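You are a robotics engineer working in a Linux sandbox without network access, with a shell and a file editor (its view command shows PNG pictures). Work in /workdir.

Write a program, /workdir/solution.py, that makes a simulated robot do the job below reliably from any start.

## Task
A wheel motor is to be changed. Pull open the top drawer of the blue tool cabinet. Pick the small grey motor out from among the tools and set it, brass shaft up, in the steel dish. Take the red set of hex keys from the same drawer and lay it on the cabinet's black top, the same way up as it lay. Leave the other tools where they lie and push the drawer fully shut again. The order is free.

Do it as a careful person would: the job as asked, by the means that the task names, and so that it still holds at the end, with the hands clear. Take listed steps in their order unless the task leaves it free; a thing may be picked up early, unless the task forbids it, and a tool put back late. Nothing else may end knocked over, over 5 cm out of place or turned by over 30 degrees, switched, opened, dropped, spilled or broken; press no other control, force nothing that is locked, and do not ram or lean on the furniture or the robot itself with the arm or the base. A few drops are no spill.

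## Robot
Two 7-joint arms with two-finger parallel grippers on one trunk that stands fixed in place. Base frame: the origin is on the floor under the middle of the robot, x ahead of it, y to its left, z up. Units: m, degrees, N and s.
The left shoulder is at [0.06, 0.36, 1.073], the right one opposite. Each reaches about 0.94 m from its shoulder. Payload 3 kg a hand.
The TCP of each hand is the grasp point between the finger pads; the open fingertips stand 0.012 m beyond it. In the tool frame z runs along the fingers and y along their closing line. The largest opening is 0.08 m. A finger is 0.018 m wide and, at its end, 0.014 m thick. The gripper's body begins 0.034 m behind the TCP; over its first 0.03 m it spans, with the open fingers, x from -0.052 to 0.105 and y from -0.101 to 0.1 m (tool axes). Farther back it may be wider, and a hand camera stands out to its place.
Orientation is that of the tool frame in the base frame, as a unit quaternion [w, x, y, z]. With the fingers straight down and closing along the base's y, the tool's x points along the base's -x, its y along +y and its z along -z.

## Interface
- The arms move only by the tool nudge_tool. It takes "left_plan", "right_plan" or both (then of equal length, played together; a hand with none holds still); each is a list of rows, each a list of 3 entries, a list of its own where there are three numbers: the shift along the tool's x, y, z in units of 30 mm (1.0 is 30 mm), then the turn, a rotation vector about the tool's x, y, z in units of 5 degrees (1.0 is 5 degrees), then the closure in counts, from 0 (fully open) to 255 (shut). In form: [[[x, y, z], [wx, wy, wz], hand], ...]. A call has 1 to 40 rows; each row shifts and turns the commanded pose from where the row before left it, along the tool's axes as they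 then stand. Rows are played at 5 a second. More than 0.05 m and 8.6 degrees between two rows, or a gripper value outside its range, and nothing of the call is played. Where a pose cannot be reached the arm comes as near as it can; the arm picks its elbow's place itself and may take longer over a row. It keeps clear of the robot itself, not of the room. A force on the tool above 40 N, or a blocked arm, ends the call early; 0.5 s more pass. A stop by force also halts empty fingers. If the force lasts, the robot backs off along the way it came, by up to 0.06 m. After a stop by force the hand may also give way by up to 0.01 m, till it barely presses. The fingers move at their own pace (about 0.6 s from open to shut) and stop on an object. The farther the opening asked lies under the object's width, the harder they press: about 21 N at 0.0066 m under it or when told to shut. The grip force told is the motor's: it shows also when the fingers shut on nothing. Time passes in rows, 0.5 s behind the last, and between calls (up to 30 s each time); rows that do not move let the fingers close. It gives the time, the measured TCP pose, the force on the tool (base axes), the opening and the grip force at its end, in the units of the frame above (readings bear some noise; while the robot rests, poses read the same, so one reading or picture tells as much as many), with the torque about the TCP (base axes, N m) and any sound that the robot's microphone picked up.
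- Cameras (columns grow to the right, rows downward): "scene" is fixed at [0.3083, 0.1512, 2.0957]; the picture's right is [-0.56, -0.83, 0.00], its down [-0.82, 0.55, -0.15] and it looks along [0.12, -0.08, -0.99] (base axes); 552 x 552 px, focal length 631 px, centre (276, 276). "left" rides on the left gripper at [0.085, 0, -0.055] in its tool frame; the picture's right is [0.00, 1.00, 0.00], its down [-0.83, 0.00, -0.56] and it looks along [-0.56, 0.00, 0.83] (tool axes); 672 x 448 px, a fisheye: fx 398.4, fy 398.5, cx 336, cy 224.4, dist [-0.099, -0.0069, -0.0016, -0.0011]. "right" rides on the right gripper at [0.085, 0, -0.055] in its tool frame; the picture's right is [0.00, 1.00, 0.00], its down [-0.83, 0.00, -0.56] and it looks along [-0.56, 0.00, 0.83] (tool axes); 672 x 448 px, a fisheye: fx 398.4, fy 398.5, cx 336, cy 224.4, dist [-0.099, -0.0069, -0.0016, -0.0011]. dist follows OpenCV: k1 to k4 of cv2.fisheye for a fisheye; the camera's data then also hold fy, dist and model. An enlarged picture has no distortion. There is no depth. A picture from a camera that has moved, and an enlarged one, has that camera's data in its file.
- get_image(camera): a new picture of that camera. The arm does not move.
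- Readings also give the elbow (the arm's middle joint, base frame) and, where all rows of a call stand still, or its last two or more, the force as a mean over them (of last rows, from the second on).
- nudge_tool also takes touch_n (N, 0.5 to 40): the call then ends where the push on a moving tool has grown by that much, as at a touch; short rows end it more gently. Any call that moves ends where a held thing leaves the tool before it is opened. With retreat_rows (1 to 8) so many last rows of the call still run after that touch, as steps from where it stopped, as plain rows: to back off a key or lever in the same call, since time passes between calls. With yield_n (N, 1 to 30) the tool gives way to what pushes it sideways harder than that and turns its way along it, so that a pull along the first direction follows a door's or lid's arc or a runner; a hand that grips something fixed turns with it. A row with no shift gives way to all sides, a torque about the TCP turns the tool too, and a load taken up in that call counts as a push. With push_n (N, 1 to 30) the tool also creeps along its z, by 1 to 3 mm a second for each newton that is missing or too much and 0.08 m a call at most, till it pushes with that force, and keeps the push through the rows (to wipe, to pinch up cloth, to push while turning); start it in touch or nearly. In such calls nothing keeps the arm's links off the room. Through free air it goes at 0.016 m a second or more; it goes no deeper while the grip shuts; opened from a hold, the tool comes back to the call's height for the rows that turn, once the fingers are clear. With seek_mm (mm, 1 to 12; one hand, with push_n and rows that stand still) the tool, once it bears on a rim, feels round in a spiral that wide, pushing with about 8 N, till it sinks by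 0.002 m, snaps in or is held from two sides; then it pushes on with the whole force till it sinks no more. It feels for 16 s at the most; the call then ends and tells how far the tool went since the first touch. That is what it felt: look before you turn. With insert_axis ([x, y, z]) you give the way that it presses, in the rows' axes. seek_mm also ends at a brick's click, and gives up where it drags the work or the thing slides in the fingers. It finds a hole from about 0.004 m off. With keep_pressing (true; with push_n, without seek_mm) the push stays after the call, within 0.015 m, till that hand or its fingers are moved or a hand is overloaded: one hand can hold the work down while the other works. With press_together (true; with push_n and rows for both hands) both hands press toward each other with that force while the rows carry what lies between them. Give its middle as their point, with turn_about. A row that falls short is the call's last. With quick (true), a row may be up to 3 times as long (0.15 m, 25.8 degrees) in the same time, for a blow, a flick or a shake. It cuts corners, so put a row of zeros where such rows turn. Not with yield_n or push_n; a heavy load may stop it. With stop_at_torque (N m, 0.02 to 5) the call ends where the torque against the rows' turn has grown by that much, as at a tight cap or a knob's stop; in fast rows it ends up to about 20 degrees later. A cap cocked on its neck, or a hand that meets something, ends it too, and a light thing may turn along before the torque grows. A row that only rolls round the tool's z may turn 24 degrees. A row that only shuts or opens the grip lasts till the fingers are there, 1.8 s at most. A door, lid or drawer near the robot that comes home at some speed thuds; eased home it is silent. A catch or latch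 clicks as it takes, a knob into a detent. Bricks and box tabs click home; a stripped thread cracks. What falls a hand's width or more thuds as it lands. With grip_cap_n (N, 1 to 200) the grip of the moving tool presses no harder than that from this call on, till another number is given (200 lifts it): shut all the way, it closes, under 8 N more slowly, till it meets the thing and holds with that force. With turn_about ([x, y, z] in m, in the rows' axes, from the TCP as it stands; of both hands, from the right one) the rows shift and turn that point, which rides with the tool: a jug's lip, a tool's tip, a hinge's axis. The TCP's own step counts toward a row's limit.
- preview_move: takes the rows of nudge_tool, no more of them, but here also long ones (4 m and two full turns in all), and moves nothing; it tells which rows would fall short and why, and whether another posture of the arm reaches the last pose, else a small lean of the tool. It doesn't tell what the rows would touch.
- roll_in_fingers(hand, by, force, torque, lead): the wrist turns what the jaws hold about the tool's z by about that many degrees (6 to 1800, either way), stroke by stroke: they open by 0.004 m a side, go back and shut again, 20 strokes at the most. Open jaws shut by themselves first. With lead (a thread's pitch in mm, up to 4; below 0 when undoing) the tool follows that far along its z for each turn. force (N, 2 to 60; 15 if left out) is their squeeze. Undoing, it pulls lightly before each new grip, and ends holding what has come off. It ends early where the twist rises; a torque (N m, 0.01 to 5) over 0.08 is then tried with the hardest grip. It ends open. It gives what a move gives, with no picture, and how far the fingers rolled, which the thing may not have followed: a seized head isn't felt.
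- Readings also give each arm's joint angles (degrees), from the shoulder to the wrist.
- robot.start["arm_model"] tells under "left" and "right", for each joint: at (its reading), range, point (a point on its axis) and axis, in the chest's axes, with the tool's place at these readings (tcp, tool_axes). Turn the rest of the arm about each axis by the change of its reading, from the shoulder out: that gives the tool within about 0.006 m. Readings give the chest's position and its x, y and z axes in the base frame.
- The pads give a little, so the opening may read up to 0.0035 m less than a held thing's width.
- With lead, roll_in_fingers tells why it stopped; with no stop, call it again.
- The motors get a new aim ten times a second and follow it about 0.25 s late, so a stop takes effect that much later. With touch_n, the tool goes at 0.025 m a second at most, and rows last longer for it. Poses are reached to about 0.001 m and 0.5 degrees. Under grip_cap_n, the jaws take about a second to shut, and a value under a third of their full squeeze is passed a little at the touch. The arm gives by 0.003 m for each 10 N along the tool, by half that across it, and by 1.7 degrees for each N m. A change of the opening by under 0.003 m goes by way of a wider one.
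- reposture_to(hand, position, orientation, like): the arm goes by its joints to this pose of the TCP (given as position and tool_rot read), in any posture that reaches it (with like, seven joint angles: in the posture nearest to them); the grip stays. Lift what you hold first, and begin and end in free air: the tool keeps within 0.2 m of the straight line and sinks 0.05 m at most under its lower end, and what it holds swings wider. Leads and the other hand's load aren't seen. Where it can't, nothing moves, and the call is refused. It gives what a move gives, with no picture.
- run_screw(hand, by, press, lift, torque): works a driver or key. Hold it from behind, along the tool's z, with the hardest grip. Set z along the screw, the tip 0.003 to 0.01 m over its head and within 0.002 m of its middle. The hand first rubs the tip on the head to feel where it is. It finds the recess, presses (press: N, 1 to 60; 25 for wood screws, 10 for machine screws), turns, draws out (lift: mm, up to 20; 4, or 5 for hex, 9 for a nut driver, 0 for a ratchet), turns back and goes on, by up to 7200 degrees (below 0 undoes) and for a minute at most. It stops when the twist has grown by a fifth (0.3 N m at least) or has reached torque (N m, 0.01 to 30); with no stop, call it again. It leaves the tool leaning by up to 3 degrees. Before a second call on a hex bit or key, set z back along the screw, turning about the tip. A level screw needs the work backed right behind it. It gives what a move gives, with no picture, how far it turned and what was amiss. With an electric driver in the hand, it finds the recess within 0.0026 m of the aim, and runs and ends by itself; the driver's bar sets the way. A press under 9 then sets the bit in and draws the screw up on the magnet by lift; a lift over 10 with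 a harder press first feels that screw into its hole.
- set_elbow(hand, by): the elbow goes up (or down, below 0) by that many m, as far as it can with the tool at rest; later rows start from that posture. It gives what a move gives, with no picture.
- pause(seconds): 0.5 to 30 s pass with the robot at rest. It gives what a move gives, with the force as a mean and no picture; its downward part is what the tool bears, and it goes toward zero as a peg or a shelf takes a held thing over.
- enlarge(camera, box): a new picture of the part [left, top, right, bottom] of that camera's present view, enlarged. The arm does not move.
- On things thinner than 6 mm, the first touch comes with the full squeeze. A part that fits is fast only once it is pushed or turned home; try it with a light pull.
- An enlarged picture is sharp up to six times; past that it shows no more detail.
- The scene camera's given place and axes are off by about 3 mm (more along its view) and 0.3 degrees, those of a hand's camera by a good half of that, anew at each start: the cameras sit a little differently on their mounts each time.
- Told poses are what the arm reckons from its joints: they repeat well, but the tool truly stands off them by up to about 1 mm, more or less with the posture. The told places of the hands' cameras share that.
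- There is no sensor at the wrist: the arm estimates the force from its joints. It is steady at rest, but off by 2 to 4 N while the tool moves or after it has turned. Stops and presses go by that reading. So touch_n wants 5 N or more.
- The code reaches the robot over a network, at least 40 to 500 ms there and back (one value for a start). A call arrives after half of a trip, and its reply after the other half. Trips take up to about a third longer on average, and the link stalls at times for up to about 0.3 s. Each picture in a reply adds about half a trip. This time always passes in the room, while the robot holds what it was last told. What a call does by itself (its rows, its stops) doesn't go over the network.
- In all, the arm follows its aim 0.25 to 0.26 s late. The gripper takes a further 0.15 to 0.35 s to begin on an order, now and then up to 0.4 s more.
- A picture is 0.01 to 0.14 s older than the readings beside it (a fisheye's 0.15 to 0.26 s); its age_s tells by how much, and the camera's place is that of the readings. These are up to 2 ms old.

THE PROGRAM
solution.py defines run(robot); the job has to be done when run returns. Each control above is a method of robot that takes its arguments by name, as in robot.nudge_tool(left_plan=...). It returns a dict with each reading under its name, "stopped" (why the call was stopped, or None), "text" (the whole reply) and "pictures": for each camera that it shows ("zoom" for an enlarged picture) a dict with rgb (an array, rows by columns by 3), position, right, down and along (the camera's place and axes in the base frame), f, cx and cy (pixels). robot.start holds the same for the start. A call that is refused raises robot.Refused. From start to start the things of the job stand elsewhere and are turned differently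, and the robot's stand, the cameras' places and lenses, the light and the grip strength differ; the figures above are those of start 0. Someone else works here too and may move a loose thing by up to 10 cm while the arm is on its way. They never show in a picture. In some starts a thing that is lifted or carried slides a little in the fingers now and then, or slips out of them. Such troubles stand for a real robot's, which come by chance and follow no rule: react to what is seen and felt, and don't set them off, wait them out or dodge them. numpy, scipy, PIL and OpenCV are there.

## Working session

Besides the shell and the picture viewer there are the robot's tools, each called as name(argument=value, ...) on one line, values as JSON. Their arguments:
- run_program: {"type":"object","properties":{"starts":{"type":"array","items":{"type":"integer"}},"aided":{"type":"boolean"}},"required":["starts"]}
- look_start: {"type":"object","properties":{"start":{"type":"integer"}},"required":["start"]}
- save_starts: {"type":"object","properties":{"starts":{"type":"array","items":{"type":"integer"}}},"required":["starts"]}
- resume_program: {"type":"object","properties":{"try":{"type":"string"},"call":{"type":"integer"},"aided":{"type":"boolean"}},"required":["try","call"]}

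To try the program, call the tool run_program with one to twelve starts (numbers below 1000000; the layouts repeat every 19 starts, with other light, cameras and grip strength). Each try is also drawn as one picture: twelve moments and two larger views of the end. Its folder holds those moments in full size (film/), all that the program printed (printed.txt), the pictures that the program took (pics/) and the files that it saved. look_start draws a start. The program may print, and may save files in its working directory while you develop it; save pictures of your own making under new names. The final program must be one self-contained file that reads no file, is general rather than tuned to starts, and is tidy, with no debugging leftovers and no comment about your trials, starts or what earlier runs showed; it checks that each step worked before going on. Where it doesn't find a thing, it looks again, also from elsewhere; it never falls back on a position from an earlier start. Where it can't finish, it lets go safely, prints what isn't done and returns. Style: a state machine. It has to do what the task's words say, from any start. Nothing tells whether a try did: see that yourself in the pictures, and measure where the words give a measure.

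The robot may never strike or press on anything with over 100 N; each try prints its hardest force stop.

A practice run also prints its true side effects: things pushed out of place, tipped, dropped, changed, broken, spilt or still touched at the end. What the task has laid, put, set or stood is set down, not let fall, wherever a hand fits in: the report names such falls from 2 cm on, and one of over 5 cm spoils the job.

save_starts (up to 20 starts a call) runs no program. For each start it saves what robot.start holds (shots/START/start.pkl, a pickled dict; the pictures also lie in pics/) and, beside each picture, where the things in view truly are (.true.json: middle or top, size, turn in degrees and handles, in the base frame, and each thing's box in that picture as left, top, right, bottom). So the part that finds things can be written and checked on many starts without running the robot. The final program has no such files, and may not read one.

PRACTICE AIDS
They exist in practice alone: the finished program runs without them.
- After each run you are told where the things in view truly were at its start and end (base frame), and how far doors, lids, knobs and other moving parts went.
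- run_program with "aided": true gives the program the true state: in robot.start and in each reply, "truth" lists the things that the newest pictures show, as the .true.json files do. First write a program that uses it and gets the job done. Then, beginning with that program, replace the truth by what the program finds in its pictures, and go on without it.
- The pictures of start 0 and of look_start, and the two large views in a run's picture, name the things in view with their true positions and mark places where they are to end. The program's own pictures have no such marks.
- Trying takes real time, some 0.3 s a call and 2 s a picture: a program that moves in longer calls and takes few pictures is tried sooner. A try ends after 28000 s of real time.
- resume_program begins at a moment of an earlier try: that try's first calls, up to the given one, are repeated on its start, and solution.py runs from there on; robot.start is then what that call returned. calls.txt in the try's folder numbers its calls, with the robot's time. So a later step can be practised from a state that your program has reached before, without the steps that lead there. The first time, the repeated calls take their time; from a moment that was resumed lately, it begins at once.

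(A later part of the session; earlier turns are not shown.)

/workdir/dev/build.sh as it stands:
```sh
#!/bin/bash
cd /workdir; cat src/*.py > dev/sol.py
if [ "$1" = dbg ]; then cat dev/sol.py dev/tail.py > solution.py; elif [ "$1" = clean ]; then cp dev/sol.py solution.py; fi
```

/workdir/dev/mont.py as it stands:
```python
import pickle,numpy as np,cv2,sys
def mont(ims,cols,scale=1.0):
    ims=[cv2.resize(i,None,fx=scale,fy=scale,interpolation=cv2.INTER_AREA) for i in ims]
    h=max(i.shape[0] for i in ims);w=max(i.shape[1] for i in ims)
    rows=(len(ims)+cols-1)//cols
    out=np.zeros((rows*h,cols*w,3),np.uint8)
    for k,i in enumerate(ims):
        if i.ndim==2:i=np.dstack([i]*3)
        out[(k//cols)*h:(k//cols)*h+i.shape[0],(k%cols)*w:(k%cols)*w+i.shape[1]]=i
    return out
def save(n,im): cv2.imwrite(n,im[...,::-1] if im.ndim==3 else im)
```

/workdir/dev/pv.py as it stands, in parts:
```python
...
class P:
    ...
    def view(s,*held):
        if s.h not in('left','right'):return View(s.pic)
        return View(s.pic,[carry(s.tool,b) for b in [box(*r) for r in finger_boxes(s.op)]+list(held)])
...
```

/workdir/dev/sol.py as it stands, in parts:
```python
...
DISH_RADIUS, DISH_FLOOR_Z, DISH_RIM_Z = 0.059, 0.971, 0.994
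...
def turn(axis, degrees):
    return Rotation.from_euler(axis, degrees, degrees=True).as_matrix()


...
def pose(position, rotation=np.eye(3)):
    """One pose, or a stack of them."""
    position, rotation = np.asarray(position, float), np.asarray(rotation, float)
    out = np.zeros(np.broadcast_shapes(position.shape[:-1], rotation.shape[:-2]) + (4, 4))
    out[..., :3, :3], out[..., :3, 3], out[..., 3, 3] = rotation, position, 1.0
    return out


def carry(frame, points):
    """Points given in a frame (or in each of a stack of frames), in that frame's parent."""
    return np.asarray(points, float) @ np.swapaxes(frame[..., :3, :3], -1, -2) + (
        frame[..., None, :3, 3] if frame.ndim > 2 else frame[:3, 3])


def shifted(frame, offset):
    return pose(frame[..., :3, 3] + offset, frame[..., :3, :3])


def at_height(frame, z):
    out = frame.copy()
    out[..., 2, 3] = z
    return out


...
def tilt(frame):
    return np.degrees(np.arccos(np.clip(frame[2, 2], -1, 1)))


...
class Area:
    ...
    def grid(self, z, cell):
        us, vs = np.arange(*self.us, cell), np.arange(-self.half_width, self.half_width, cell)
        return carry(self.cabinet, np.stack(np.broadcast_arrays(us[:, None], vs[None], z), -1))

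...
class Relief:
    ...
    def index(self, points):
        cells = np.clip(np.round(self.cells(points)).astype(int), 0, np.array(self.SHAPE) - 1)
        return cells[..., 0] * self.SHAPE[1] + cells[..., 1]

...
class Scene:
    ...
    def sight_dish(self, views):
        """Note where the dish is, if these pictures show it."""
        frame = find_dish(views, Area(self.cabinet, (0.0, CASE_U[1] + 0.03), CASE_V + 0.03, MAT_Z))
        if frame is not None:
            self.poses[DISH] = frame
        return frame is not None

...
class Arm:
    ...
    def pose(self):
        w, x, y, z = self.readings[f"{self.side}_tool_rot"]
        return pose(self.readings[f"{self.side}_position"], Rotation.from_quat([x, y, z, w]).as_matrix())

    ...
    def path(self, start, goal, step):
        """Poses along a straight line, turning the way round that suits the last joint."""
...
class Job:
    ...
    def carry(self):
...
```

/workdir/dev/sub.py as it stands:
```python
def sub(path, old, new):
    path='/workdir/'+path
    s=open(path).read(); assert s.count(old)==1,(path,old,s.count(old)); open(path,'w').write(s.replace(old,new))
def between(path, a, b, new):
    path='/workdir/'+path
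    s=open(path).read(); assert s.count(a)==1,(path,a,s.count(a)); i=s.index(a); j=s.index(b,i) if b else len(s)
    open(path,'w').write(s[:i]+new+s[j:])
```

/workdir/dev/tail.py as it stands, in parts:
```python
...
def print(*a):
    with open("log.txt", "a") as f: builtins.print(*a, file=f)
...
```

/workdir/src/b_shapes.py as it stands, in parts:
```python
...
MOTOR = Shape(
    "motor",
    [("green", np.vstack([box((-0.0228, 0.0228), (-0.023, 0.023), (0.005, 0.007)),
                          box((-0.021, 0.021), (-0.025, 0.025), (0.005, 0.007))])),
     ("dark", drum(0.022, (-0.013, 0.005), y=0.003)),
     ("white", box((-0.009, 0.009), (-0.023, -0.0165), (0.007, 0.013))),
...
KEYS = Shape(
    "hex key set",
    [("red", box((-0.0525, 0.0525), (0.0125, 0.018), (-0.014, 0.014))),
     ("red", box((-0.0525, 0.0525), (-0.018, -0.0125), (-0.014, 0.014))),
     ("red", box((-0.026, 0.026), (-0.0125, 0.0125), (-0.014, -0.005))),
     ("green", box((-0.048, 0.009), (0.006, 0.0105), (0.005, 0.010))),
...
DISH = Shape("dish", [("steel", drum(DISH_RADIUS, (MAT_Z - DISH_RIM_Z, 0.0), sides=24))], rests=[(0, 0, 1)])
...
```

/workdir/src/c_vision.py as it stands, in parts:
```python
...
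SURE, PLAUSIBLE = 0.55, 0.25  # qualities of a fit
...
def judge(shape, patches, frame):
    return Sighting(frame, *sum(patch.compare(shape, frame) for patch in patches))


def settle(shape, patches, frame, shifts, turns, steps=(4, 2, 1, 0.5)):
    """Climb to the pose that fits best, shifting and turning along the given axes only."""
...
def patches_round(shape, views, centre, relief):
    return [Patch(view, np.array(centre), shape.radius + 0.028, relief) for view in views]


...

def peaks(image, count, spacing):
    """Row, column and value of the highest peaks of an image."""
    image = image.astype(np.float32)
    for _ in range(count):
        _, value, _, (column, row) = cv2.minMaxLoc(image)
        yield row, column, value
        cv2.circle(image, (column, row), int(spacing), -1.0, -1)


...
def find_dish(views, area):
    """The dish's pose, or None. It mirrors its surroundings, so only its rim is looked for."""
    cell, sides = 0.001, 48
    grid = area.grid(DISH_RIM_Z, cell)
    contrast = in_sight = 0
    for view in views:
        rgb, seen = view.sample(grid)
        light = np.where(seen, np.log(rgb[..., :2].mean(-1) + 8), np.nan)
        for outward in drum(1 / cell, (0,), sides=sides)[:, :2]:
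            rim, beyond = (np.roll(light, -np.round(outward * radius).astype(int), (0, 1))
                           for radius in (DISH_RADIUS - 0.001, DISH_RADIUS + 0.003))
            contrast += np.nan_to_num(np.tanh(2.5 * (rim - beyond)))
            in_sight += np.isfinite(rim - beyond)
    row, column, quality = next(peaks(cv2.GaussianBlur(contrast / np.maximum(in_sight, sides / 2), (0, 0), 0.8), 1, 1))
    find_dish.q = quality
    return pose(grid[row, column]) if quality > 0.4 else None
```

run_program(starts=[1,2,4,8,12,18], aided=true)

```text
start 1: the program ran to its end; ended at 221 s after 100 calls; force stops 0; side effects: none; picture: runs/013_start1/film.png
truly, at the start (base frame, m): top tool cabinet drawer middle [0.761, 0.0, 0.872], slid to 0.0 (shut 0.0, open 0.375); weigh dish top [0.787, -0.025, 0.971], turned -159.0 degrees; tool cabinet top top [0.86, 0.0, 0.96], turned -90.0 degrees; weighing dish middle [0.787, -0.025, 0.977], turned -159.0 degrees; ring binder middle [0.92, 0.28, 1.119], turned -90.0 degrees
truly, at the end (base frame, m): top tool cabinet drawer middle [0.761, 0.0, 0.872], slid to -0.0 (shut 0.0, open 0.375); spare wheel motor middle [0.786, -0.025, 0.984], turned -30.0 degrees; weigh dish top [0.787, -0.025, 0.971], turned -159.0 degrees; hex key set middle [0.718, 0.129, 0.974], turned -165.0 degrees; tool cabinet top top [0.86, 0.0, 0.96], turned -90.0 degrees
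truly, parts that move: top tool cabinet drawer slides from 0 (shut) to 375 (open) mm: 0 at the start, 0 to 359.4 on the way, -0 at the end; second tool cabinet drawer slides from 0 (shut) to 375 (open) mm: 0 at the start, 0 to 0 on the way, 0 at the end; third tool cabinet drawer slides from 0 (shut) to 375 (open) mm: 0 at the start, 0 to 0 on the way, 0 at the end; fourth tool cabinet drawer slides from 0 (shut) to 375 (open) mm: 0 at the start, 0 to 0 on the way, 0 at the end; motor shaft turns from 0 (shut) to 360 (open) degrees: 0 at the start, 0 to 0 on the way, 0 at the end

start 2: the program ran to its end; ended at 271 s after 122 calls; force stops 0; side effects: none; picture: runs/013_start2/film.png
truly, at the start (base frame, m): top tool cabinet drawer middle [0.761, 0.0, 0.872], slid to 0.0 (shut 0.0, open 0.375); weigh dish top [0.724, 0.005, 0.971], turned 13.0 degrees; tool cabinet top top [0.86, 0.0, 0.96], turned -90.0 degrees; weighing dish middle [0.724, 0.005, 0.977], turned 13.0 degrees
truly, at the end (base frame, m): top tool cabinet drawer middle [0.761, 0.0, 0.872], slid to -0.0 (shut 0.0, open 0.375); spare wheel motor middle [0.724, 0.006, 0.984], turned 149.0 degrees; weigh dish top [0.724, 0.005, 0.971], turned 13.0 degrees; hex key set middle [0.709, 0.164, 0.974], turned -90.0 degrees; tool cabinet top top [0.86, 0.0, 0.96], turned -90.0 degrees
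truly, parts that move: top tool cabinet drawer slides from 0 (shut) to 375 (open) mm: 0 at the start, 0 to 360.3 on the way, -0 at the end; second tool cabinet drawer slides from 0 (shut) to 375 (open) mm: 0 at the start, 0 to 0 on the way, 0 at the end; third tool cabinet drawer slides from 0 (shut) to 375 (open) mm: 0 at the start, 0 to 0 on the way, 0 at the end; fourth tool cabinet drawer slides from 0 (shut) to 375 (open) mm: 0 at the start, 0 to 0 on the way, 0 at the end; motor shaft turns from 0 (shut) to 360 (open) degrees: -0 at the start, -0 to -0 on the way, 0 at the end

start 4: the program ran to its end; ended at 216 s after 99 calls; force stops 0; side effects: none; picture: runs/013_start4/film.png
truly, at the start (base frame, m): top tool cabinet drawer middle [0.761, 0.05, 0.872], slid to 0.0 (shut 0.0, open 0.375); weigh dish top [0.707, 0.099, 0.971], turned 54.0 degrees; tool cabinet top top [0.86, 0.05, 0.96], turned -90.0 degrees; ring binder middle [0.92, 0.33, 1.119], turned -90.0 degrees; weighing dish middle [0.707, 0.099, 0.977], turned 54.0 degrees
truly, at the end (base frame, m): top tool cabinet drawer middle [0.761, 0.05, 0.872], slid to -0.0 (shut 0.0, open 0.375); spare wheel motor middle [0.707, 0.099, 0.984], turned -150.0 degrees; weigh dish top [0.707, 0.099, 0.971], turned 54.0 degrees; hex key set middle [0.749, -0.175, 0.974], turned -45.0 degrees; tool cabinet top top [0.86, 0.05, 0.96], turned -90.0 degrees
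truly, parts that move: top tool cabinet drawer slides from 0 (shut) to 375 (open) mm: 0 at the start, 0 to 359.7 on the way, -0 at the end; second tool cabinet drawer slides from 0 (shut) to 375 (open) mm: 0 at the start, 0 to 0 on the way, 0 at the end; third tool cabinet drawer slides from 0 (shut) to 375 (open) mm: 0 at the start, 0 to 0 on the way, 0 at the end; fourth tool cabinet drawer slides from 0 (shut) to 375 (open) mm: 0 at the start, 0 to 0 on the way, 0 at the end; motor shaft turns from 0 (shut) to 360 (open) degrees: -0 at the start, -0 to -0 on the way, -0 at the end

start 8: the program ran to its end; ended at 383 s after 171 calls; force stops 0; side effects: none; picture: runs/013_start8/film.png
truly, at the start (base frame, m): top tool cabinet drawer middle [0.711, 0.05, 0.872], slid to 0.0 (shut 0.0, open 0.375); weigh dish top [0.791, 0.074, 0.971], turned -172.0 degrees; tool cabinet top top [0.81, 0.05, 0.96], turned -90.0 degrees; ring binder middle [0.87, 0.33, 1.119], turned -90.0 degrees; weighing dish middle [0.791, 0.074, 0.977], turned -172.0 degrees
truly, at the end (base frame, m): top tool cabinet drawer middle [0.711, 0.05, 0.872], slid to -0.0 (shut 0.0, open 0.375); spare wheel motor middle [0.791, 0.073, 0.984], turned -75.0 degrees; weigh dish top [0.791, 0.074, 0.971], turned -172.0 degrees; hex key set middle [0.663, 0.194, 0.974], turned -44.0 degrees; tool cabinet top top [0.81, 0.05, 0.96], turned -90.0 degrees
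truly, parts that move: top tool cabinet drawer slides from 0 (shut) to 375 (open) mm: 0 at the start, 0 to 361.2 on the way, -0 at the end; second tool cabinet drawer slides from 0 (shut) to 375 (open) mm: 0 at the start, 0 to 0 on the way, 0 at the end; third tool cabinet drawer slides from 0 (shut) to 375 (open) mm: 0 at the start, 0 to 0 on the way, 0 at the end; fourth tool cabinet drawer slides from 0 (shut) to 375 (open) mm: 0 at the start, 0 to 0 on the way, 0 at the end; motor shaft turns from 0 (shut) to 360 (open) degrees: -0 at the start, -0.5 to -0 on the way, -0.5 at the end

start 12: the program ran to its end; ended at 260 s after 125 calls; force stops 0; side effects: none; picture: runs/013_start12/film.png
truly, at the start (base frame, m): top tool cabinet drawer middle [0.761, 0.05, 0.872], slid to 0.0 (shut 0.0, open 0.375); weigh dish top [0.71, 0.115, 0.971], turned 111.0 degrees; tool cabinet top top [0.86, 0.05, 0.96], turned -90.0 degrees; weighing dish middle [0.71, 0.115, 0.977], turned 111.0 degrees; ring binder middle [0.92, 0.33, 1.119], turned -90.0 degrees; solder reel middle [0.95, -0.15, 0.972], turned 180.0 degrees
truly, at the end (base frame, m): top tool cabinet drawer middle [0.761, 0.05, 0.872], slid to -0.0 (shut 0.0, open 0.375); spare wheel motor middle [0.713, 0.116, 0.984], turned 1.0 degrees; weigh dish top [0.71, 0.115, 0.971], turned 111.0 degrees; hex key set middle [0.745, -0.081, 0.974], turned -15.0 degrees; tool cabinet top top [0.86, 0.05, 0.96], turned -90.0 degrees
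truly, parts that move: top tool cabinet drawer slides from 0 (shut) to 375 (open) mm: 0 at the start, 0 to 360.3 on the way, -0 at the end; second tool cabinet drawer slides from 0 (shut) to 375 (open) mm: 0 at the start, 0 to 0 on the way, 0 at the end; third tool cabinet drawer slides from 0 (shut) to 375 (open) mm: 0 at the start, 0 to 0 on the way, 0 at the end; fourth tool cabinet drawer slides from 0 (shut) to 375 (open) mm: 0 at the start, 0 to 0 on the way, 0 at the end; motor shaft turns from 0 (shut) to 360 (open) degrees: -0 at the start, -0 to -0 on the way, -0 at the end

start 18: the program ran to its end; ended at 67 s after 38 calls; force stops 0; side effects: none; picture: runs/013_start18/film.png
truly, at the start (base frame, m): top tool cabinet drawer middle [0.711, 0.2, 0.872], slid to 0.0 (shut 0.0, open 0.375); weigh dish top [0.776, 0.182, 0.971], turned -9.0 degrees; tool cabinet top top [0.81, 0.2, 0.96], turned -90.0 degrees; weighing dish middle [0.776, 0.182, 0.977], turned -9.0 degrees; solder reel middle [0.9, 0.0, 0.972], turned 180.0 degrees
truly, at the end (base frame, m): top tool cabinet drawer middle [0.352, 0.2, 0.872], slid to 0.3593 (shut 0.0, open 0.375); spare wheel motor middle [0.276, 0.016, 0.865], turned 151.0 degrees; weigh dish top [0.776, 0.182, 0.971], turned -9.0 degrees; hex key set middle [0.429, 0.107, 0.866], turned -11.0 degrees; tool cabinet top top [0.81, 0.2, 0.96], turned -90.0 degrees; motor shaft middle [0.274, 0.013, 0.882], turned to 0.0 degrees (shut 0.0, open 360.0); cross screwdriver middle [0.342, 0.283, 0.867], turned -90.0 degrees; flat screwdriver middle [0.402, 0.283, 0.867], turned -90.0 degrees; tape measure middle [0.462, 0.032, 0.886], turned 180.0 degrees; pliers middle [0.494, 0.282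, 0.86], turned -90.0 degrees
truly, parts that move: top tool cabinet drawer slides from 0 (shut) to 375 (open) mm: 0 at the start, 0 to 359.3 on the way, 359.3 at the end; second tool cabinet drawer slides from 0 (shut) to 375 (open) mm: 0 at the start, 0 to 0 on the way, 0 at the end; third tool cabinet drawer slides from 0 (shut) to 375 (open) mm: 0 at the start, 0 to 0 on the way, 0 at the end; fourth tool cabinet drawer slides from 0 (shut) to 375 (open) mm: 0 at the start, 0 to 0 on the way, 0 at the end; motor shaft turns from 0 (shut) to 360 (open) degrees: 0 at the start, 0 to 0 on the way, 0 at the end
```

```bash
cd /workdir && cat > dev/brief.py <<'EOF'
import sys,glob,re
import numpy as np
def key(d): return (d.split('_')[0],int(d.split('start')[1]))
for d in sorted([g for a in sys.argv[1:] for g in glob.glob('/workdir/runs/'+a)],key=key):
    out=[];lasthand=None;n=0;state=''
    for l in open(d+'/log.txt'):
        l=l.strip()
        if l.startswith('#'):
            n=l.split()[0]
            if 'STOP' in l and not re.search(r' T\d',l): out.append('\n   '+l[:30]+l[l.index('STOP'):][:90])
            elif 'STOP' in l and state=='take': out.append('[touch %s]'%n)
            if 'heard' in l and 'shut' not in state: out.append('[%s %s]'%(n,l[l.index('heard')+8:-2]))
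        elif l.startswith('=='): state=l[3:];out.append(state[:4])
        elif l.startswith('TRUE'):
            if 'in hand' in l:
                h=np.array(l.split('in hand [')[1][:-1].split(),float)
                if lasthand is not None and state in('lift','carry','set_down','align') and abs(h-lasthand).max()>=3: out.append('\n   SLID %s %s was %s\n'%(n,l,lasthand))
                lasthand=h
            elif 'shut' not in state and 'open' not in state and not(state in('survey',) and 'take' not in out): out.append('\n   %s %s\n'%(n,l))
        elif re.match('[A-Z_]+:|CRASH|Not done|NOTE',l): out.append('\n   !! %s %s\n'%(n,l[:170]))
        if state=='take': lasthand=None
    print(d.split('/')[-1],' '.join(out).replace('\n \n','\n'))
EOF
python dev/brief.py '013*'; grep -h "cabinet err" runs/013*/log.txt | awk '{print $3,$4,$5,$6}' | uniq | tr '\n' ';'
```

```text
013_start1 find feel open surv choo insp take lift carr set_ rele surv choo insp take lift carr set_ rele surv choo shut chec fini
013_start2 find feel open surv choo insp take lift carr set_ rele surv choo insp take lift carr set_ rele surv choo shut 
   !! #98 SHUT_DRAWER: the right hand did not get there (out of reach)
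 reco surv choo shut chec fini
013_start4 find feel open surv choo insp take lift carr set_ rele surv choo insp take lift carr set_ rele surv choo shut chec fini
013_start8 find feel open surv choo insp take lift 
   !! #36 LIFT: the motor is not in the hand
 reco surv [#40 'thud'] 
   #40 TRUE spare w [0.375, 0.008, 0.865] yaw 75.0 tilt 0 FROM [0.363, 0.013, 1.108]
 choo insp take lift carr 
   #60 129s nudge l n38 [0.4204, STOP stopped in row 9 (left hand): the held thing left the tool; the commanded pose is now [#60 'thud'] 
   #60 TRUE spare w [0.428, 0.066, 0.865] yaw -32.0 tilt 0 FROM [0.376, 0.011, 1.046]
   !! #60 CARRY: the left hand did not get there (stopped in row 9 (left hand): the held thing left the tool; the commanded pose is now the measured one)
 reco surv choo insp take lift 
   SLID #84 TRUE spare w [0.429, 0.066, 1.043] yaw -32.0 tilt 5 in hand [-5. -0.  6.] was [-5. -0.  3.]
 carr set_ rele surv choo insp take lift carr set_ rele surv choo shut 
   !! #147 SHUT_DRAWER: the right hand did not get there (out of reach)
 reco surv choo shut chec fini
013_start12 find feel open surv choo insp take lift carr set_ rele surv choo insp take lift carr set_ rele surv choo shut 
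   !! #101 SHUT_DRAWER: the right hand did not get there (out of reach)
 reco surv choo shut chec fini
013_start18 find feel open surv 
   !! #19 SURVEY: the right hand did not get there (out of reach)
 reco surv 
   !! #25 SURVEY: the right hand did not get there (out of reach)
 reco surv 
   !! #31 SURVEY: the right hand did not get there (out of reach)
 reco surv 
   !! #37 SURVEY: the right hand did not get there (out of reach)
 reco
[ 0. -3.6] yaw;[ 0.3 -3.6] yaw;[-0.1 -3.6] yaw 0.14;[ 0.3 -3.6] yaw;[-2.4 -1. ] yaw;[-0. -1.] yaw -0.12;[-0.3 -1. ] yaw;[-0.2 -1. ] yaw;[-0. -1.] yaw -0.12;[-0.6 -1.9] yaw -0.47;[ 0.8 -1.9] yaw;[ 0.5 -1.9] yaw;[-3.4 1.4] yaw -0.02;[0.2 1.4] yaw -0.02;[-0.1 1.4] yaw -0.02;[0.5 1.4] yaw -0.02;[0.2 1.4] yaw -0.02;[-3. -4.8] yaw -0.14;[-0.3 -4.8] yaw -0.14;[-0. -4.8] yaw -0.14;[-0.3 -4.8] yaw -0.14;[-0.6 -2.1] yaw 0.26;[ 0.1 -2.1] yaw;[-0. -2.1] yaw 0.26;[-0.1 -2.1] yaw 0.26;[-0. -2.1] yaw 0.26;[ 0.1 -2.1] yaw;
```

```bash
cd /workdir && sed -n '/== take/,/#41 /p' runs/013_start8/log.txt | head -24| cut -c1-200; echo; sed -n '/#56 /,/#64 /p' runs/013_start8/log.txt | cut -c1-200; sed -n '/#82 /,/#93 /p' runs/013_start8/log.txt | cut -c1-170;  for s in 2 8 12; do grep -B4 "SHUT_DRAWER" runs/013_start$s/log.txt | cut -c1-170; done; sed -n '/#16 /,/#23 /p' runs/013_start18/log.txt | cut -c1-170
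```

```text
== take
    #30 74s nudge l n5 [0.3587, 0.0136, 0.9288] ypr -19 -10 0 F [-0.1, 0.2, 0.7] op 0.0801 0.1 J [17, 2, 31, 138, 5, 49, 26]  
    #32 get_image {'camera': 'left'}
    #33 77s nudge l n1 [0.3589, 0.0136, 0.9292] ypr -19 -10 0 F [-0.6, 0.1, 0.2] op 0.0609 0.1 J [17, 2, 31, 138, 5, 49, 26]  
    #34 81s nudge l n16 T6 [0.3584, 0.0144, 0.869] ypr -19 -10 0 F [0.6, -0.9, 0.6] op 0.0609 0.1 J [18, 10, 29, 140, -1, 40, 29]  
    #35 83s nudge l n1 [0.3586, 0.0145, 0.8693] ypr -19 -10 0 F [0.5, -1.0, 0.3] op 0.0451 29.7 J [18, 10, 29, 140, -1, 40, 29]  
== lift
    #36 86s nudge l n7 [0.3583, 0.0148, 0.8998] ypr -19 -10 0 F [-0.2, -1.2, -2.3] op 0.0066 30.2 J [18, 6, 30, 139, 2, 45, 27]  
        TRUE spare w [0.362, 0.014, 0.869] yaw 70.0 tilt 0 in hand [-9.  0. 30.]
LIFT: the motor is not in the hand
== recover
    #38 get_image {'camera': 'left'}
    #39 91s nudge l n13 [0.3589, 0.0147, 1.1397] ypr -19 -10 0 F [0.1, -0.5, -1.2] op 0.0066 30.2 J [17, -14, 27, 121, 10, 82, 22]  
        TRUE spare w [0.363, 0.013, 1.108] yaw 70.0 tilt 0 in hand [-10.  -0.  30.]
== survey
    #40 93s nudge l n3 [0.3992, 0.0072, 1.1998] ypr -0 -20 0 F [0.1, -0.5, -0.6] op 0.0801 0.1 J [14, -4, 26, 102, 14, 97, 39]  [('heard', 'thud')]
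        TRUE spare w [0.375, 0.008, 0.865] yaw 75.0 tilt 0 FROM [0.363, 0.013, 1.108]
    #42 get_image {'camera': 'left'}
    #43 97s nudge l n5 [0.396, 0.1866, 1.1995] ypr 0 -20 -0 F [0.8, -1.0, 0.9] op 0.0801 0.1 J [7, -21, 13, 119, 11, 100, 19]  
    #45 get_image {'camera': 'left'}
    #46 101s nudge l n5 [0.5178, 0.1082, 1.2512] ypr 0 15 -0 F [0.2, -0.1, -1.0] op 0.0801 0.1 J [7, -16, 21, 112, -1, 70, 29]  
    #48 get_image {'camera': 'left'}
  seen: dish [-0.  1.] 0 t0/0 | hex  [3. 2.] 0 t0/0 | moto [0. 2.] -1 t0/0 | tape [-1.  2.] 1 t0/1 cpu 1.0
  cabinet err [-0.  -2.1] yaw 0.26 travel 0.3612 0.3611

    #56 120s nudge l n16 T6 [0.3738, 0.0114, 0.8685] ypr -16 -10 0 F [-0.2, 0.7, 0.8] op 0.0609 0.0 J [18, 12, 28, 137, -1, 40, 31]  
    #57 122s nudge l n1 [0.3737, 0.0112, 0.8688] ypr -16 -10 0 F [-0.3, 0.9, 0.4] op 0.0451 30.6 J [18, 12, 28, 137, -1, 41, 31]  
== lift
    #58 124s nudge l n6 [0.3734, 0.0116, 0.899] ypr -16 -10 -0 F [1.7, 0.5, -1.5] op 0.0451 30.4 J [18, 8, 29, 137, 2, 45, 29]  
        TRUE spare w [0.376, 0.011, 0.895] yaw 74.0 tilt 0 in hand [-3.  0.  3.]
    #59 127s nudge l n8 [0.3728, 0.0121, 1.0502] ypr -16 -10 -0 F [1.3, 1.7, -2.5] op 0.0451 30.1 J [17, -8, 28, 129, 10, 68, 25]  
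        TRUE spare w [0.376, 0.011, 1.046] yaw 74.0 tilt 0 in hand [-4. -0.  4.]
== carry
    #60 129s nudge l n38 [0.4204, 0.0297, 1.0551] ypr -56 -10 -0 F [1.2, 0.1, -1.5] op 0.0 22.4 J [17, -4, 26, 123, 0, 70, -14] STOP stopped in row 9 (left hand): the held thing left the tool; the com
        TRUE spare w [0.428, 0.066, 0.865] yaw -32.0 tilt 0 FROM [0.376, 0.011, 1.046]
CARRY: the left hand did not get there (stopped in row 9 (left hand): the held thing left the tool; the commanded pose is now the measured one)
== recover
    #63 get_image {'camera': 'left'}
    #64 135s nudge l n5 [0.4203, 0.0291, 1.1406] ypr -56 -10 -0 F [0.7, 0.2, -2.8] op 0.0 21.4 J [17, -7, 25, 114, 1, 82, -15]  
    #82 169s nudge l n1 [0.4312, 0.0691, 0.869] ypr -122 -10 -0 F [0.5, 0.7, -0.2] op 0.0451 29.0 J [22, 9, 17, 141, -24, 33, -63]  
== lift
    #83 172s nudge l n7 [0.4314, 0.0694, 0.8987] ypr -122 -10 -0 F [0.8, -0.4, -1.3] op 0.0451 30.4 J [22, 5, 18, 141, -19, 37, -67]  
        TRUE spare w [0.429, 0.066, 0.895] yaw -32.0 tilt 0 in hand [-5. -0.  3.]
    #84 174s nudge l n8 [0.4316, 0.0695, 1.0495] ypr -122 -10 -0 F [0.4, 0.4, -2.3] op 0.0451 30.3 J [22, -11, 18, 134, -7, 58, -78]  
        TRUE spare w [0.429, 0.066, 1.043] yaw -32.0 tilt 5 in hand [-5. -0.  6.]
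== carry
    #85 180s nudge l n21 [0.794, 0.0757, 1.0673] ypr -165 -10 -0 F [-0.8, -0.8, -1.5] op 0.0451 29.6 J [18, 44, 8, 56, -13, 73, -138]  
        TRUE spare w [0.79, 0.074, 1.061] yaw -75.0 tilt 5 in hand [-5.  1.  5.]
    #87 get_image {'camera': 'left'}
  seen: dish [2. 0.] 0 t0/0 | hex  [4. 3.] -1 t0/0 | moto [-361.   -9.] 43 t0/5 | tape [-0.  2.] 1 t0/1 cpu 0.2
  place: [0.796 0.075 0.988] cost 0.1
== set_down
    #88 183s nudge l n2 [0.7961, 0.0742, 1.0329] ypr -165 -10 0 F [0.2, -0.4, -1.2] op 0.0451 30.5 J [17, 45, 9, 59, -13, 69, -138]  
        TRUE spare w [0.792, 0.073, 1.026] yaw -75.0 tilt 7 in hand [-5.  0.  6.]
    #90 get_image {'camera': 'left'}
    #91 190s nudge l n23 T6 [0.796, 0.0739, 0.9928] ypr -165 -10 0 F [0.2, -0.9, 2.1] op 0.0451 30.3 J [17, 46, 9, 63, -13, 64, -137] STOP stopped in row 19 (left hand): 
        TRUE spare w [0.792, 0.073, 0.986] yaw -75.0 tilt 7 in hand [-5. -0.  6.]
== release
    #92 192s nudge l n1 [0.7959, 0.0739, 0.9928] ypr -165 -10 0 F [0.2, -0.8, 1.4] op 0.0574 0.0 J [17, 46, 9, 63, -13, 64, -137]  
        TRUE spare w [0.791, 0.073, 0.984] yaw -75.0 tilt 0 in hand [-6. -0.  8.]
    #93 195s nudge l n11 [0.7962, 0.0741, 1.0428] ypr -165 -10 0 F [-0.2, 0.1, -0.3] op 0.0574 0.0 J [17, 45, 9, 58, -13, 70, -138]  
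    #94 198s nudge r n40 T22 [0.288, 0.1201, 0.9161] ypr 91 -0 -85 F [-3.2, -1.1, 0.2] op 0.0 29.2 J [-14, -99, 108, 137, 18, 27, 3]  
    #95 205s nudge r n40 [0.1422, 0.1196, 0.9168] ypr 91 -0 -85 F [1.4, 0.5, 2.2] op 0.0 29.7 J [0, -83, 107, 134, -3, 46, 20]  
    #96 207s nudge r n29 [0.128, 0.1195, 0.9163] ypr 91 -0 -85 F [0.6, 1.1, 1.7] op 0.0 29.6 J [-3, -70, 110, 133, -20, 51, 32]  
    #98 212s nudge r n27 [0.2043, 0.1199, 0.9161] ypr 90 -0 -85 F [1.2, -1.5, 0.2] op 0.0 30.1 J [-9, -78, 107, 136, -15, 38, 28]  
SHUT_DRAWER: the right hand did not get there (out of reach)
    #143 306s nudge r n40 T22 [0.2838, 0.122, 0.9182] ypr 86 0 -85 F [-3.5, -0.8, 0.6] op 0.0 23.3 J [-13, -99, 107, 137, 19, 28, 3]  
    #144 313s nudge r n40 [0.1439, 0.1216, 0.9183] ypr 86 0 -85 F [1.6, -0.6, -0.6] op 0.0 23.0 J [0, -83, 107, 134, -3, 46, 19]  
    #145 316s nudge r n19 [0.124, 0.1216, 0.9184] ypr 87 0 -85 F [1.0, 0.4, -0.6] op 0.0 23.3 J [-6, -63, 112, 132, -29, 54, 38]  
    #147 321s nudge r n26 [0.1834, 0.1203, 0.9169] ypr 86 0 -85 F [-1.1, -1.2, -1.3] op 0.0 23.2 J [-9, -70, 109, 135, -25, 44, 35]  
SHUT_DRAWER: the right hand did not get there (out of reach)
    #97 190s nudge r n40 T22 [0.2905, 0.1185, 0.9164] ypr 90 -0 -85 F [-3.9, -1.6, 0.3] op 0.0 32.7 J [-14, -99, 108, 137, 19, 26, 2]  
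    #98 198s nudge r n40 [0.1276, 0.1186, 0.9168] ypr 90 -0 -85 F [0.7, -0.3, 0.0] op 0.0 32.5 J [-3, -70, 110, 133, -20, 51, 32]  
    #99 199s nudge r n28 [0.1276, 0.1187, 0.9168] ypr 90 -0 -85 F [0.4, 0.2, 0.2] op 0.0 32.5 J [-3, -70, 110, 133, -20, 51, 32]  
    #101 203s nudge r n27 [0.1912, 0.1185, 0.9166] ypr 90 -0 -85 F [1.6, 0.1, 0.6] op 0.0 32.5 J [-9, -72, 108, 136, -22, 42, 33]  
SHUT_DRAWER: the right hand did not get there (out of reach)
    #16 41s nudge r n6 [0.1626, 0.1192, 1.1397] ypr 93 -0 -85 F [-1.8, -0.8, -0.7] op 0.0599 0.0 J [71, -2, 32, 130, -77, 97, 40]  
  cabinet err [ 0.5 -1.9] yaw -0.47 travel 0.3594 0.3593
== survey
    #17 42s nudge r n18 [0.2012, 0.1384, 1.1494] ypr 87 -5 -71 F [-0.7, 0.6, -1.1] op 0.0798 0.1 J [68, 8, 30, 112, -64, 105, 32]  
    #19 45s nudge r n15 [0.201, 0.1384, 1.1494] ypr 87 -5 -71 F [-0.8, 0.6, -0.7] op 0.0798 0.1 J [68, 8, 30, 112, -64, 105, 32]  
SURVEY: the right hand did not get there (out of reach)
== recover
    #22 get_image {'camera': 'right'}
== survey
    #23 49s nudge r n15 [0.201, 0.1384, 1.1494] ypr 87 -5 -71 F [-1.0, 0.6, -0.6] op 0.0798 0.1 J [68, 8, 30, 112, -64, 105, 32]  
```

```bash
cd /workdir && python - <<'EOF'
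import sys;sys.path.insert(0,'dev')
from sub import *
sub('src/c_vision.py','''def peaks(image''','''def fit_held(shape, view, tool, hold):
    """How a thing sits in the fingers now, in the tool frame; it may have slid or swung there."""
    starts = [tool @ pose([0, 0, 0], turn("y", angle)) @ shifted(hold, -sunk * tool[2, :3])
              for sunk in (0.0, 0.008, 0.016, 0.026) for angle in range(-60, 61, 15)]
    patches = patches_round(shape, [view], (tool @ hold)[:3, 3], None)
    starts.sort(key=lambda frame: -judge(shape, patches, frame).merit)
    fits = [settle(shape, patches, frame, tool[:3, :3].T, tool[:3, 1:3].T) for frame in starts[:4]]
    best = max(fits, key=lambda sighting: sighting.merit)
    fit_held.q = best.quality, judge(shape, patches, tool @ hold).quality
    return np.linalg.inv(tool) @ best.pose if best.quality > SURE else hold


def peaks(image''')
sub('src/c_vision.py','area.grid(DISH_RIM_Z, cell)','area.grid(DISH_RIM_Z - 0.0015, cell)')
sub('src/c_vision.py','return pose(grid[row, column]) if quality > 0.4','return at_height(pose(grid[row, column]), DISH_RIM_Z) if quality > 0.45')
EOF
dev/build.sh; cat > dev/t6.py <<'EOF'
from pv import *
import time
for f in sorted(g for a in sys.argv[1:] for g in glob.glob('runs/%s/p*.pkl'%a)):
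    p=P(f)
    if p.h=='scene' or not p.holding: continue
    sh,t=min(((MOTOR,p.T['spare wheel motor']),(KEYS,p.T['hex key set'])),key=lambda a:np.linalg.norm(a[1]['centre']-p.tool[:3,3]))
    hold=np.linalg.inv(p.tool)@pose(t['centre'],turn('z',t['yaw']));t0=time.time()
    start=pose([0.003,0,-0.005],turn('y',8))@hold
    h=fit_held(sh,p.view(),p.tool,start)
    ok=p.scene.sight_dish([p.view(carry(h,sh.corners))])
    print(f[5:-4],sh.name[:3],'err',np.round((h-hold)[:3,3]*1000),'tilt %.0f/%d'%(tilt(p.tool@h),t['tilt']),'q %.2f %.2f'%fit_held.q,'dish %.2f'%find_dish.q,np.round((p.scene.poses[DISH][:2,3]-p.T['weighing dish']['centre'][:2])*1000) if ok else None,'%.1fs'%(time.time()-t0))
EOF
python dev/t6.py '01[23]*'
```

```text
012_start0/p040 mot err [-1. -2. -3.] tilt 1/0 q 0.88 0.70 dish 0.66 [ 1. -3.] 0.2s
012_start0/p043 mot err [ 1. -2. -4.] tilt 0/1 q 0.79 0.66 dish 0.67 [-2. -2.] 0.2s
012_start0/p071 hex err [-0. -3. -4.] tilt 2/1 q 0.79 0.17 dish 0.72 [-5.  4.] 0.2s
012_start0/p074 hex err [ 0. -3. -4.] tilt 3/1 q 0.80 0.16 dish 0.46 [-4.  4.] 0.2s
013_start1/p039 mot err [8. 0. 7.] tilt 35/1 q 0.77 0.42 dish 0.96 [-2.  0.] 0.2s
013_start1/p042 mot err [7. 1. 3.] tilt 26/0 q 0.74 0.48 dish 0.90 [-2.  1.] 0.2s
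013_start1/p071 hex err [-1. -2. -3.] tilt 2/0 q 0.71 0.42 dish 0.67 [ 2. -4.] 0.2s
013_start1/p074 hex err [-1. -2. -2.] tilt 0/0 q 0.73 0.44 dish 0.73 [ 4. -4.] 0.2s
013_start12/p040 mot err [ 3. -0. -5.] tilt 8/0 q 0.33 0.10 dish 0.80 [0. 1.] 0.1s
013_start12/p043 mot err [ 4. -0. -5.] tilt 8/1 q 0.13 0.04 dish 0.90 [0. 1.] 0.1s
013_start12/p071 hex err [-2. -1.  2.] tilt 4/2 q 0.71 0.27 dish 0.80 [0. 3.] 0.2s
013_start12/p074 hex err [-1. -1.  3.] tilt 4/3 q 0.71 0.32 dish 0.82 [-2.  3.] 0.2s
013_start2/p040 mot err [-1.  0.  3.] tilt 1/10 q 0.74 0.60 dish 0.97 [-3. -1.] 0.2s
013_start2/p043 mot err [-8. -0.  8.] tilt 6/10 q 0.74 0.58 dish 0.93 [-3. -1.] 0.1s
013_start2/p071 hex err [-0.  1.  1.] tilt 4/0 q 0.80 0.40 dish 0.29 None 0.1s
013_start2/p074 hex err [ 0.  1. -1.] tilt 6/0 q 0.77 0.34 dish 0.32 None 0.2s
013_start4/p040 mot err [ 4. -2. -2.] tilt 3/4 q 0.61 0.54 dish 0.94 [1. 2.] 0.1s
013_start4/p043 mot err [ 2. -0.  0.] tilt 3/4 q 0.63 0.52 dish 0.94 [1. 2.] 0.1s
013_start4/p071 hex err [ 3. -1. -1.] tilt 3/1 q 0.78 0.53 dish 0.42 None 0.2s
013_start4/p074 hex err [ 3. -0. -1.] tilt 4/1 q 0.82 0.56 dish 0.32 None 0.2s
013_start8/p087 mot err [-6.  0.  4.] tilt 3/5 q 0.55 0.47 dish 0.95 [1. 0.] 0.2s
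013_start8/p090 mot err [ 4.  0. -4.] tilt 8/7 q 0.37 0.32 dish 0.95 [1. 1.] 0.1s
013_start8/p119 hex err [ 0.  2. -1.] tilt 4/0 q 0.81 0.15 dish 0.49 [-103.  345.] 0.2s
013_start8/p122 hex err [-2.  1.  2.] tilt 2/0 q 0.82 0.15 dish 0.30 None 0.2s
```

```bash
cd /workdir && python dev/pv.py 013_start1:39 013_start12:40,43 013_start2:43 013_start8:38,90
```

```text
(no output)
```

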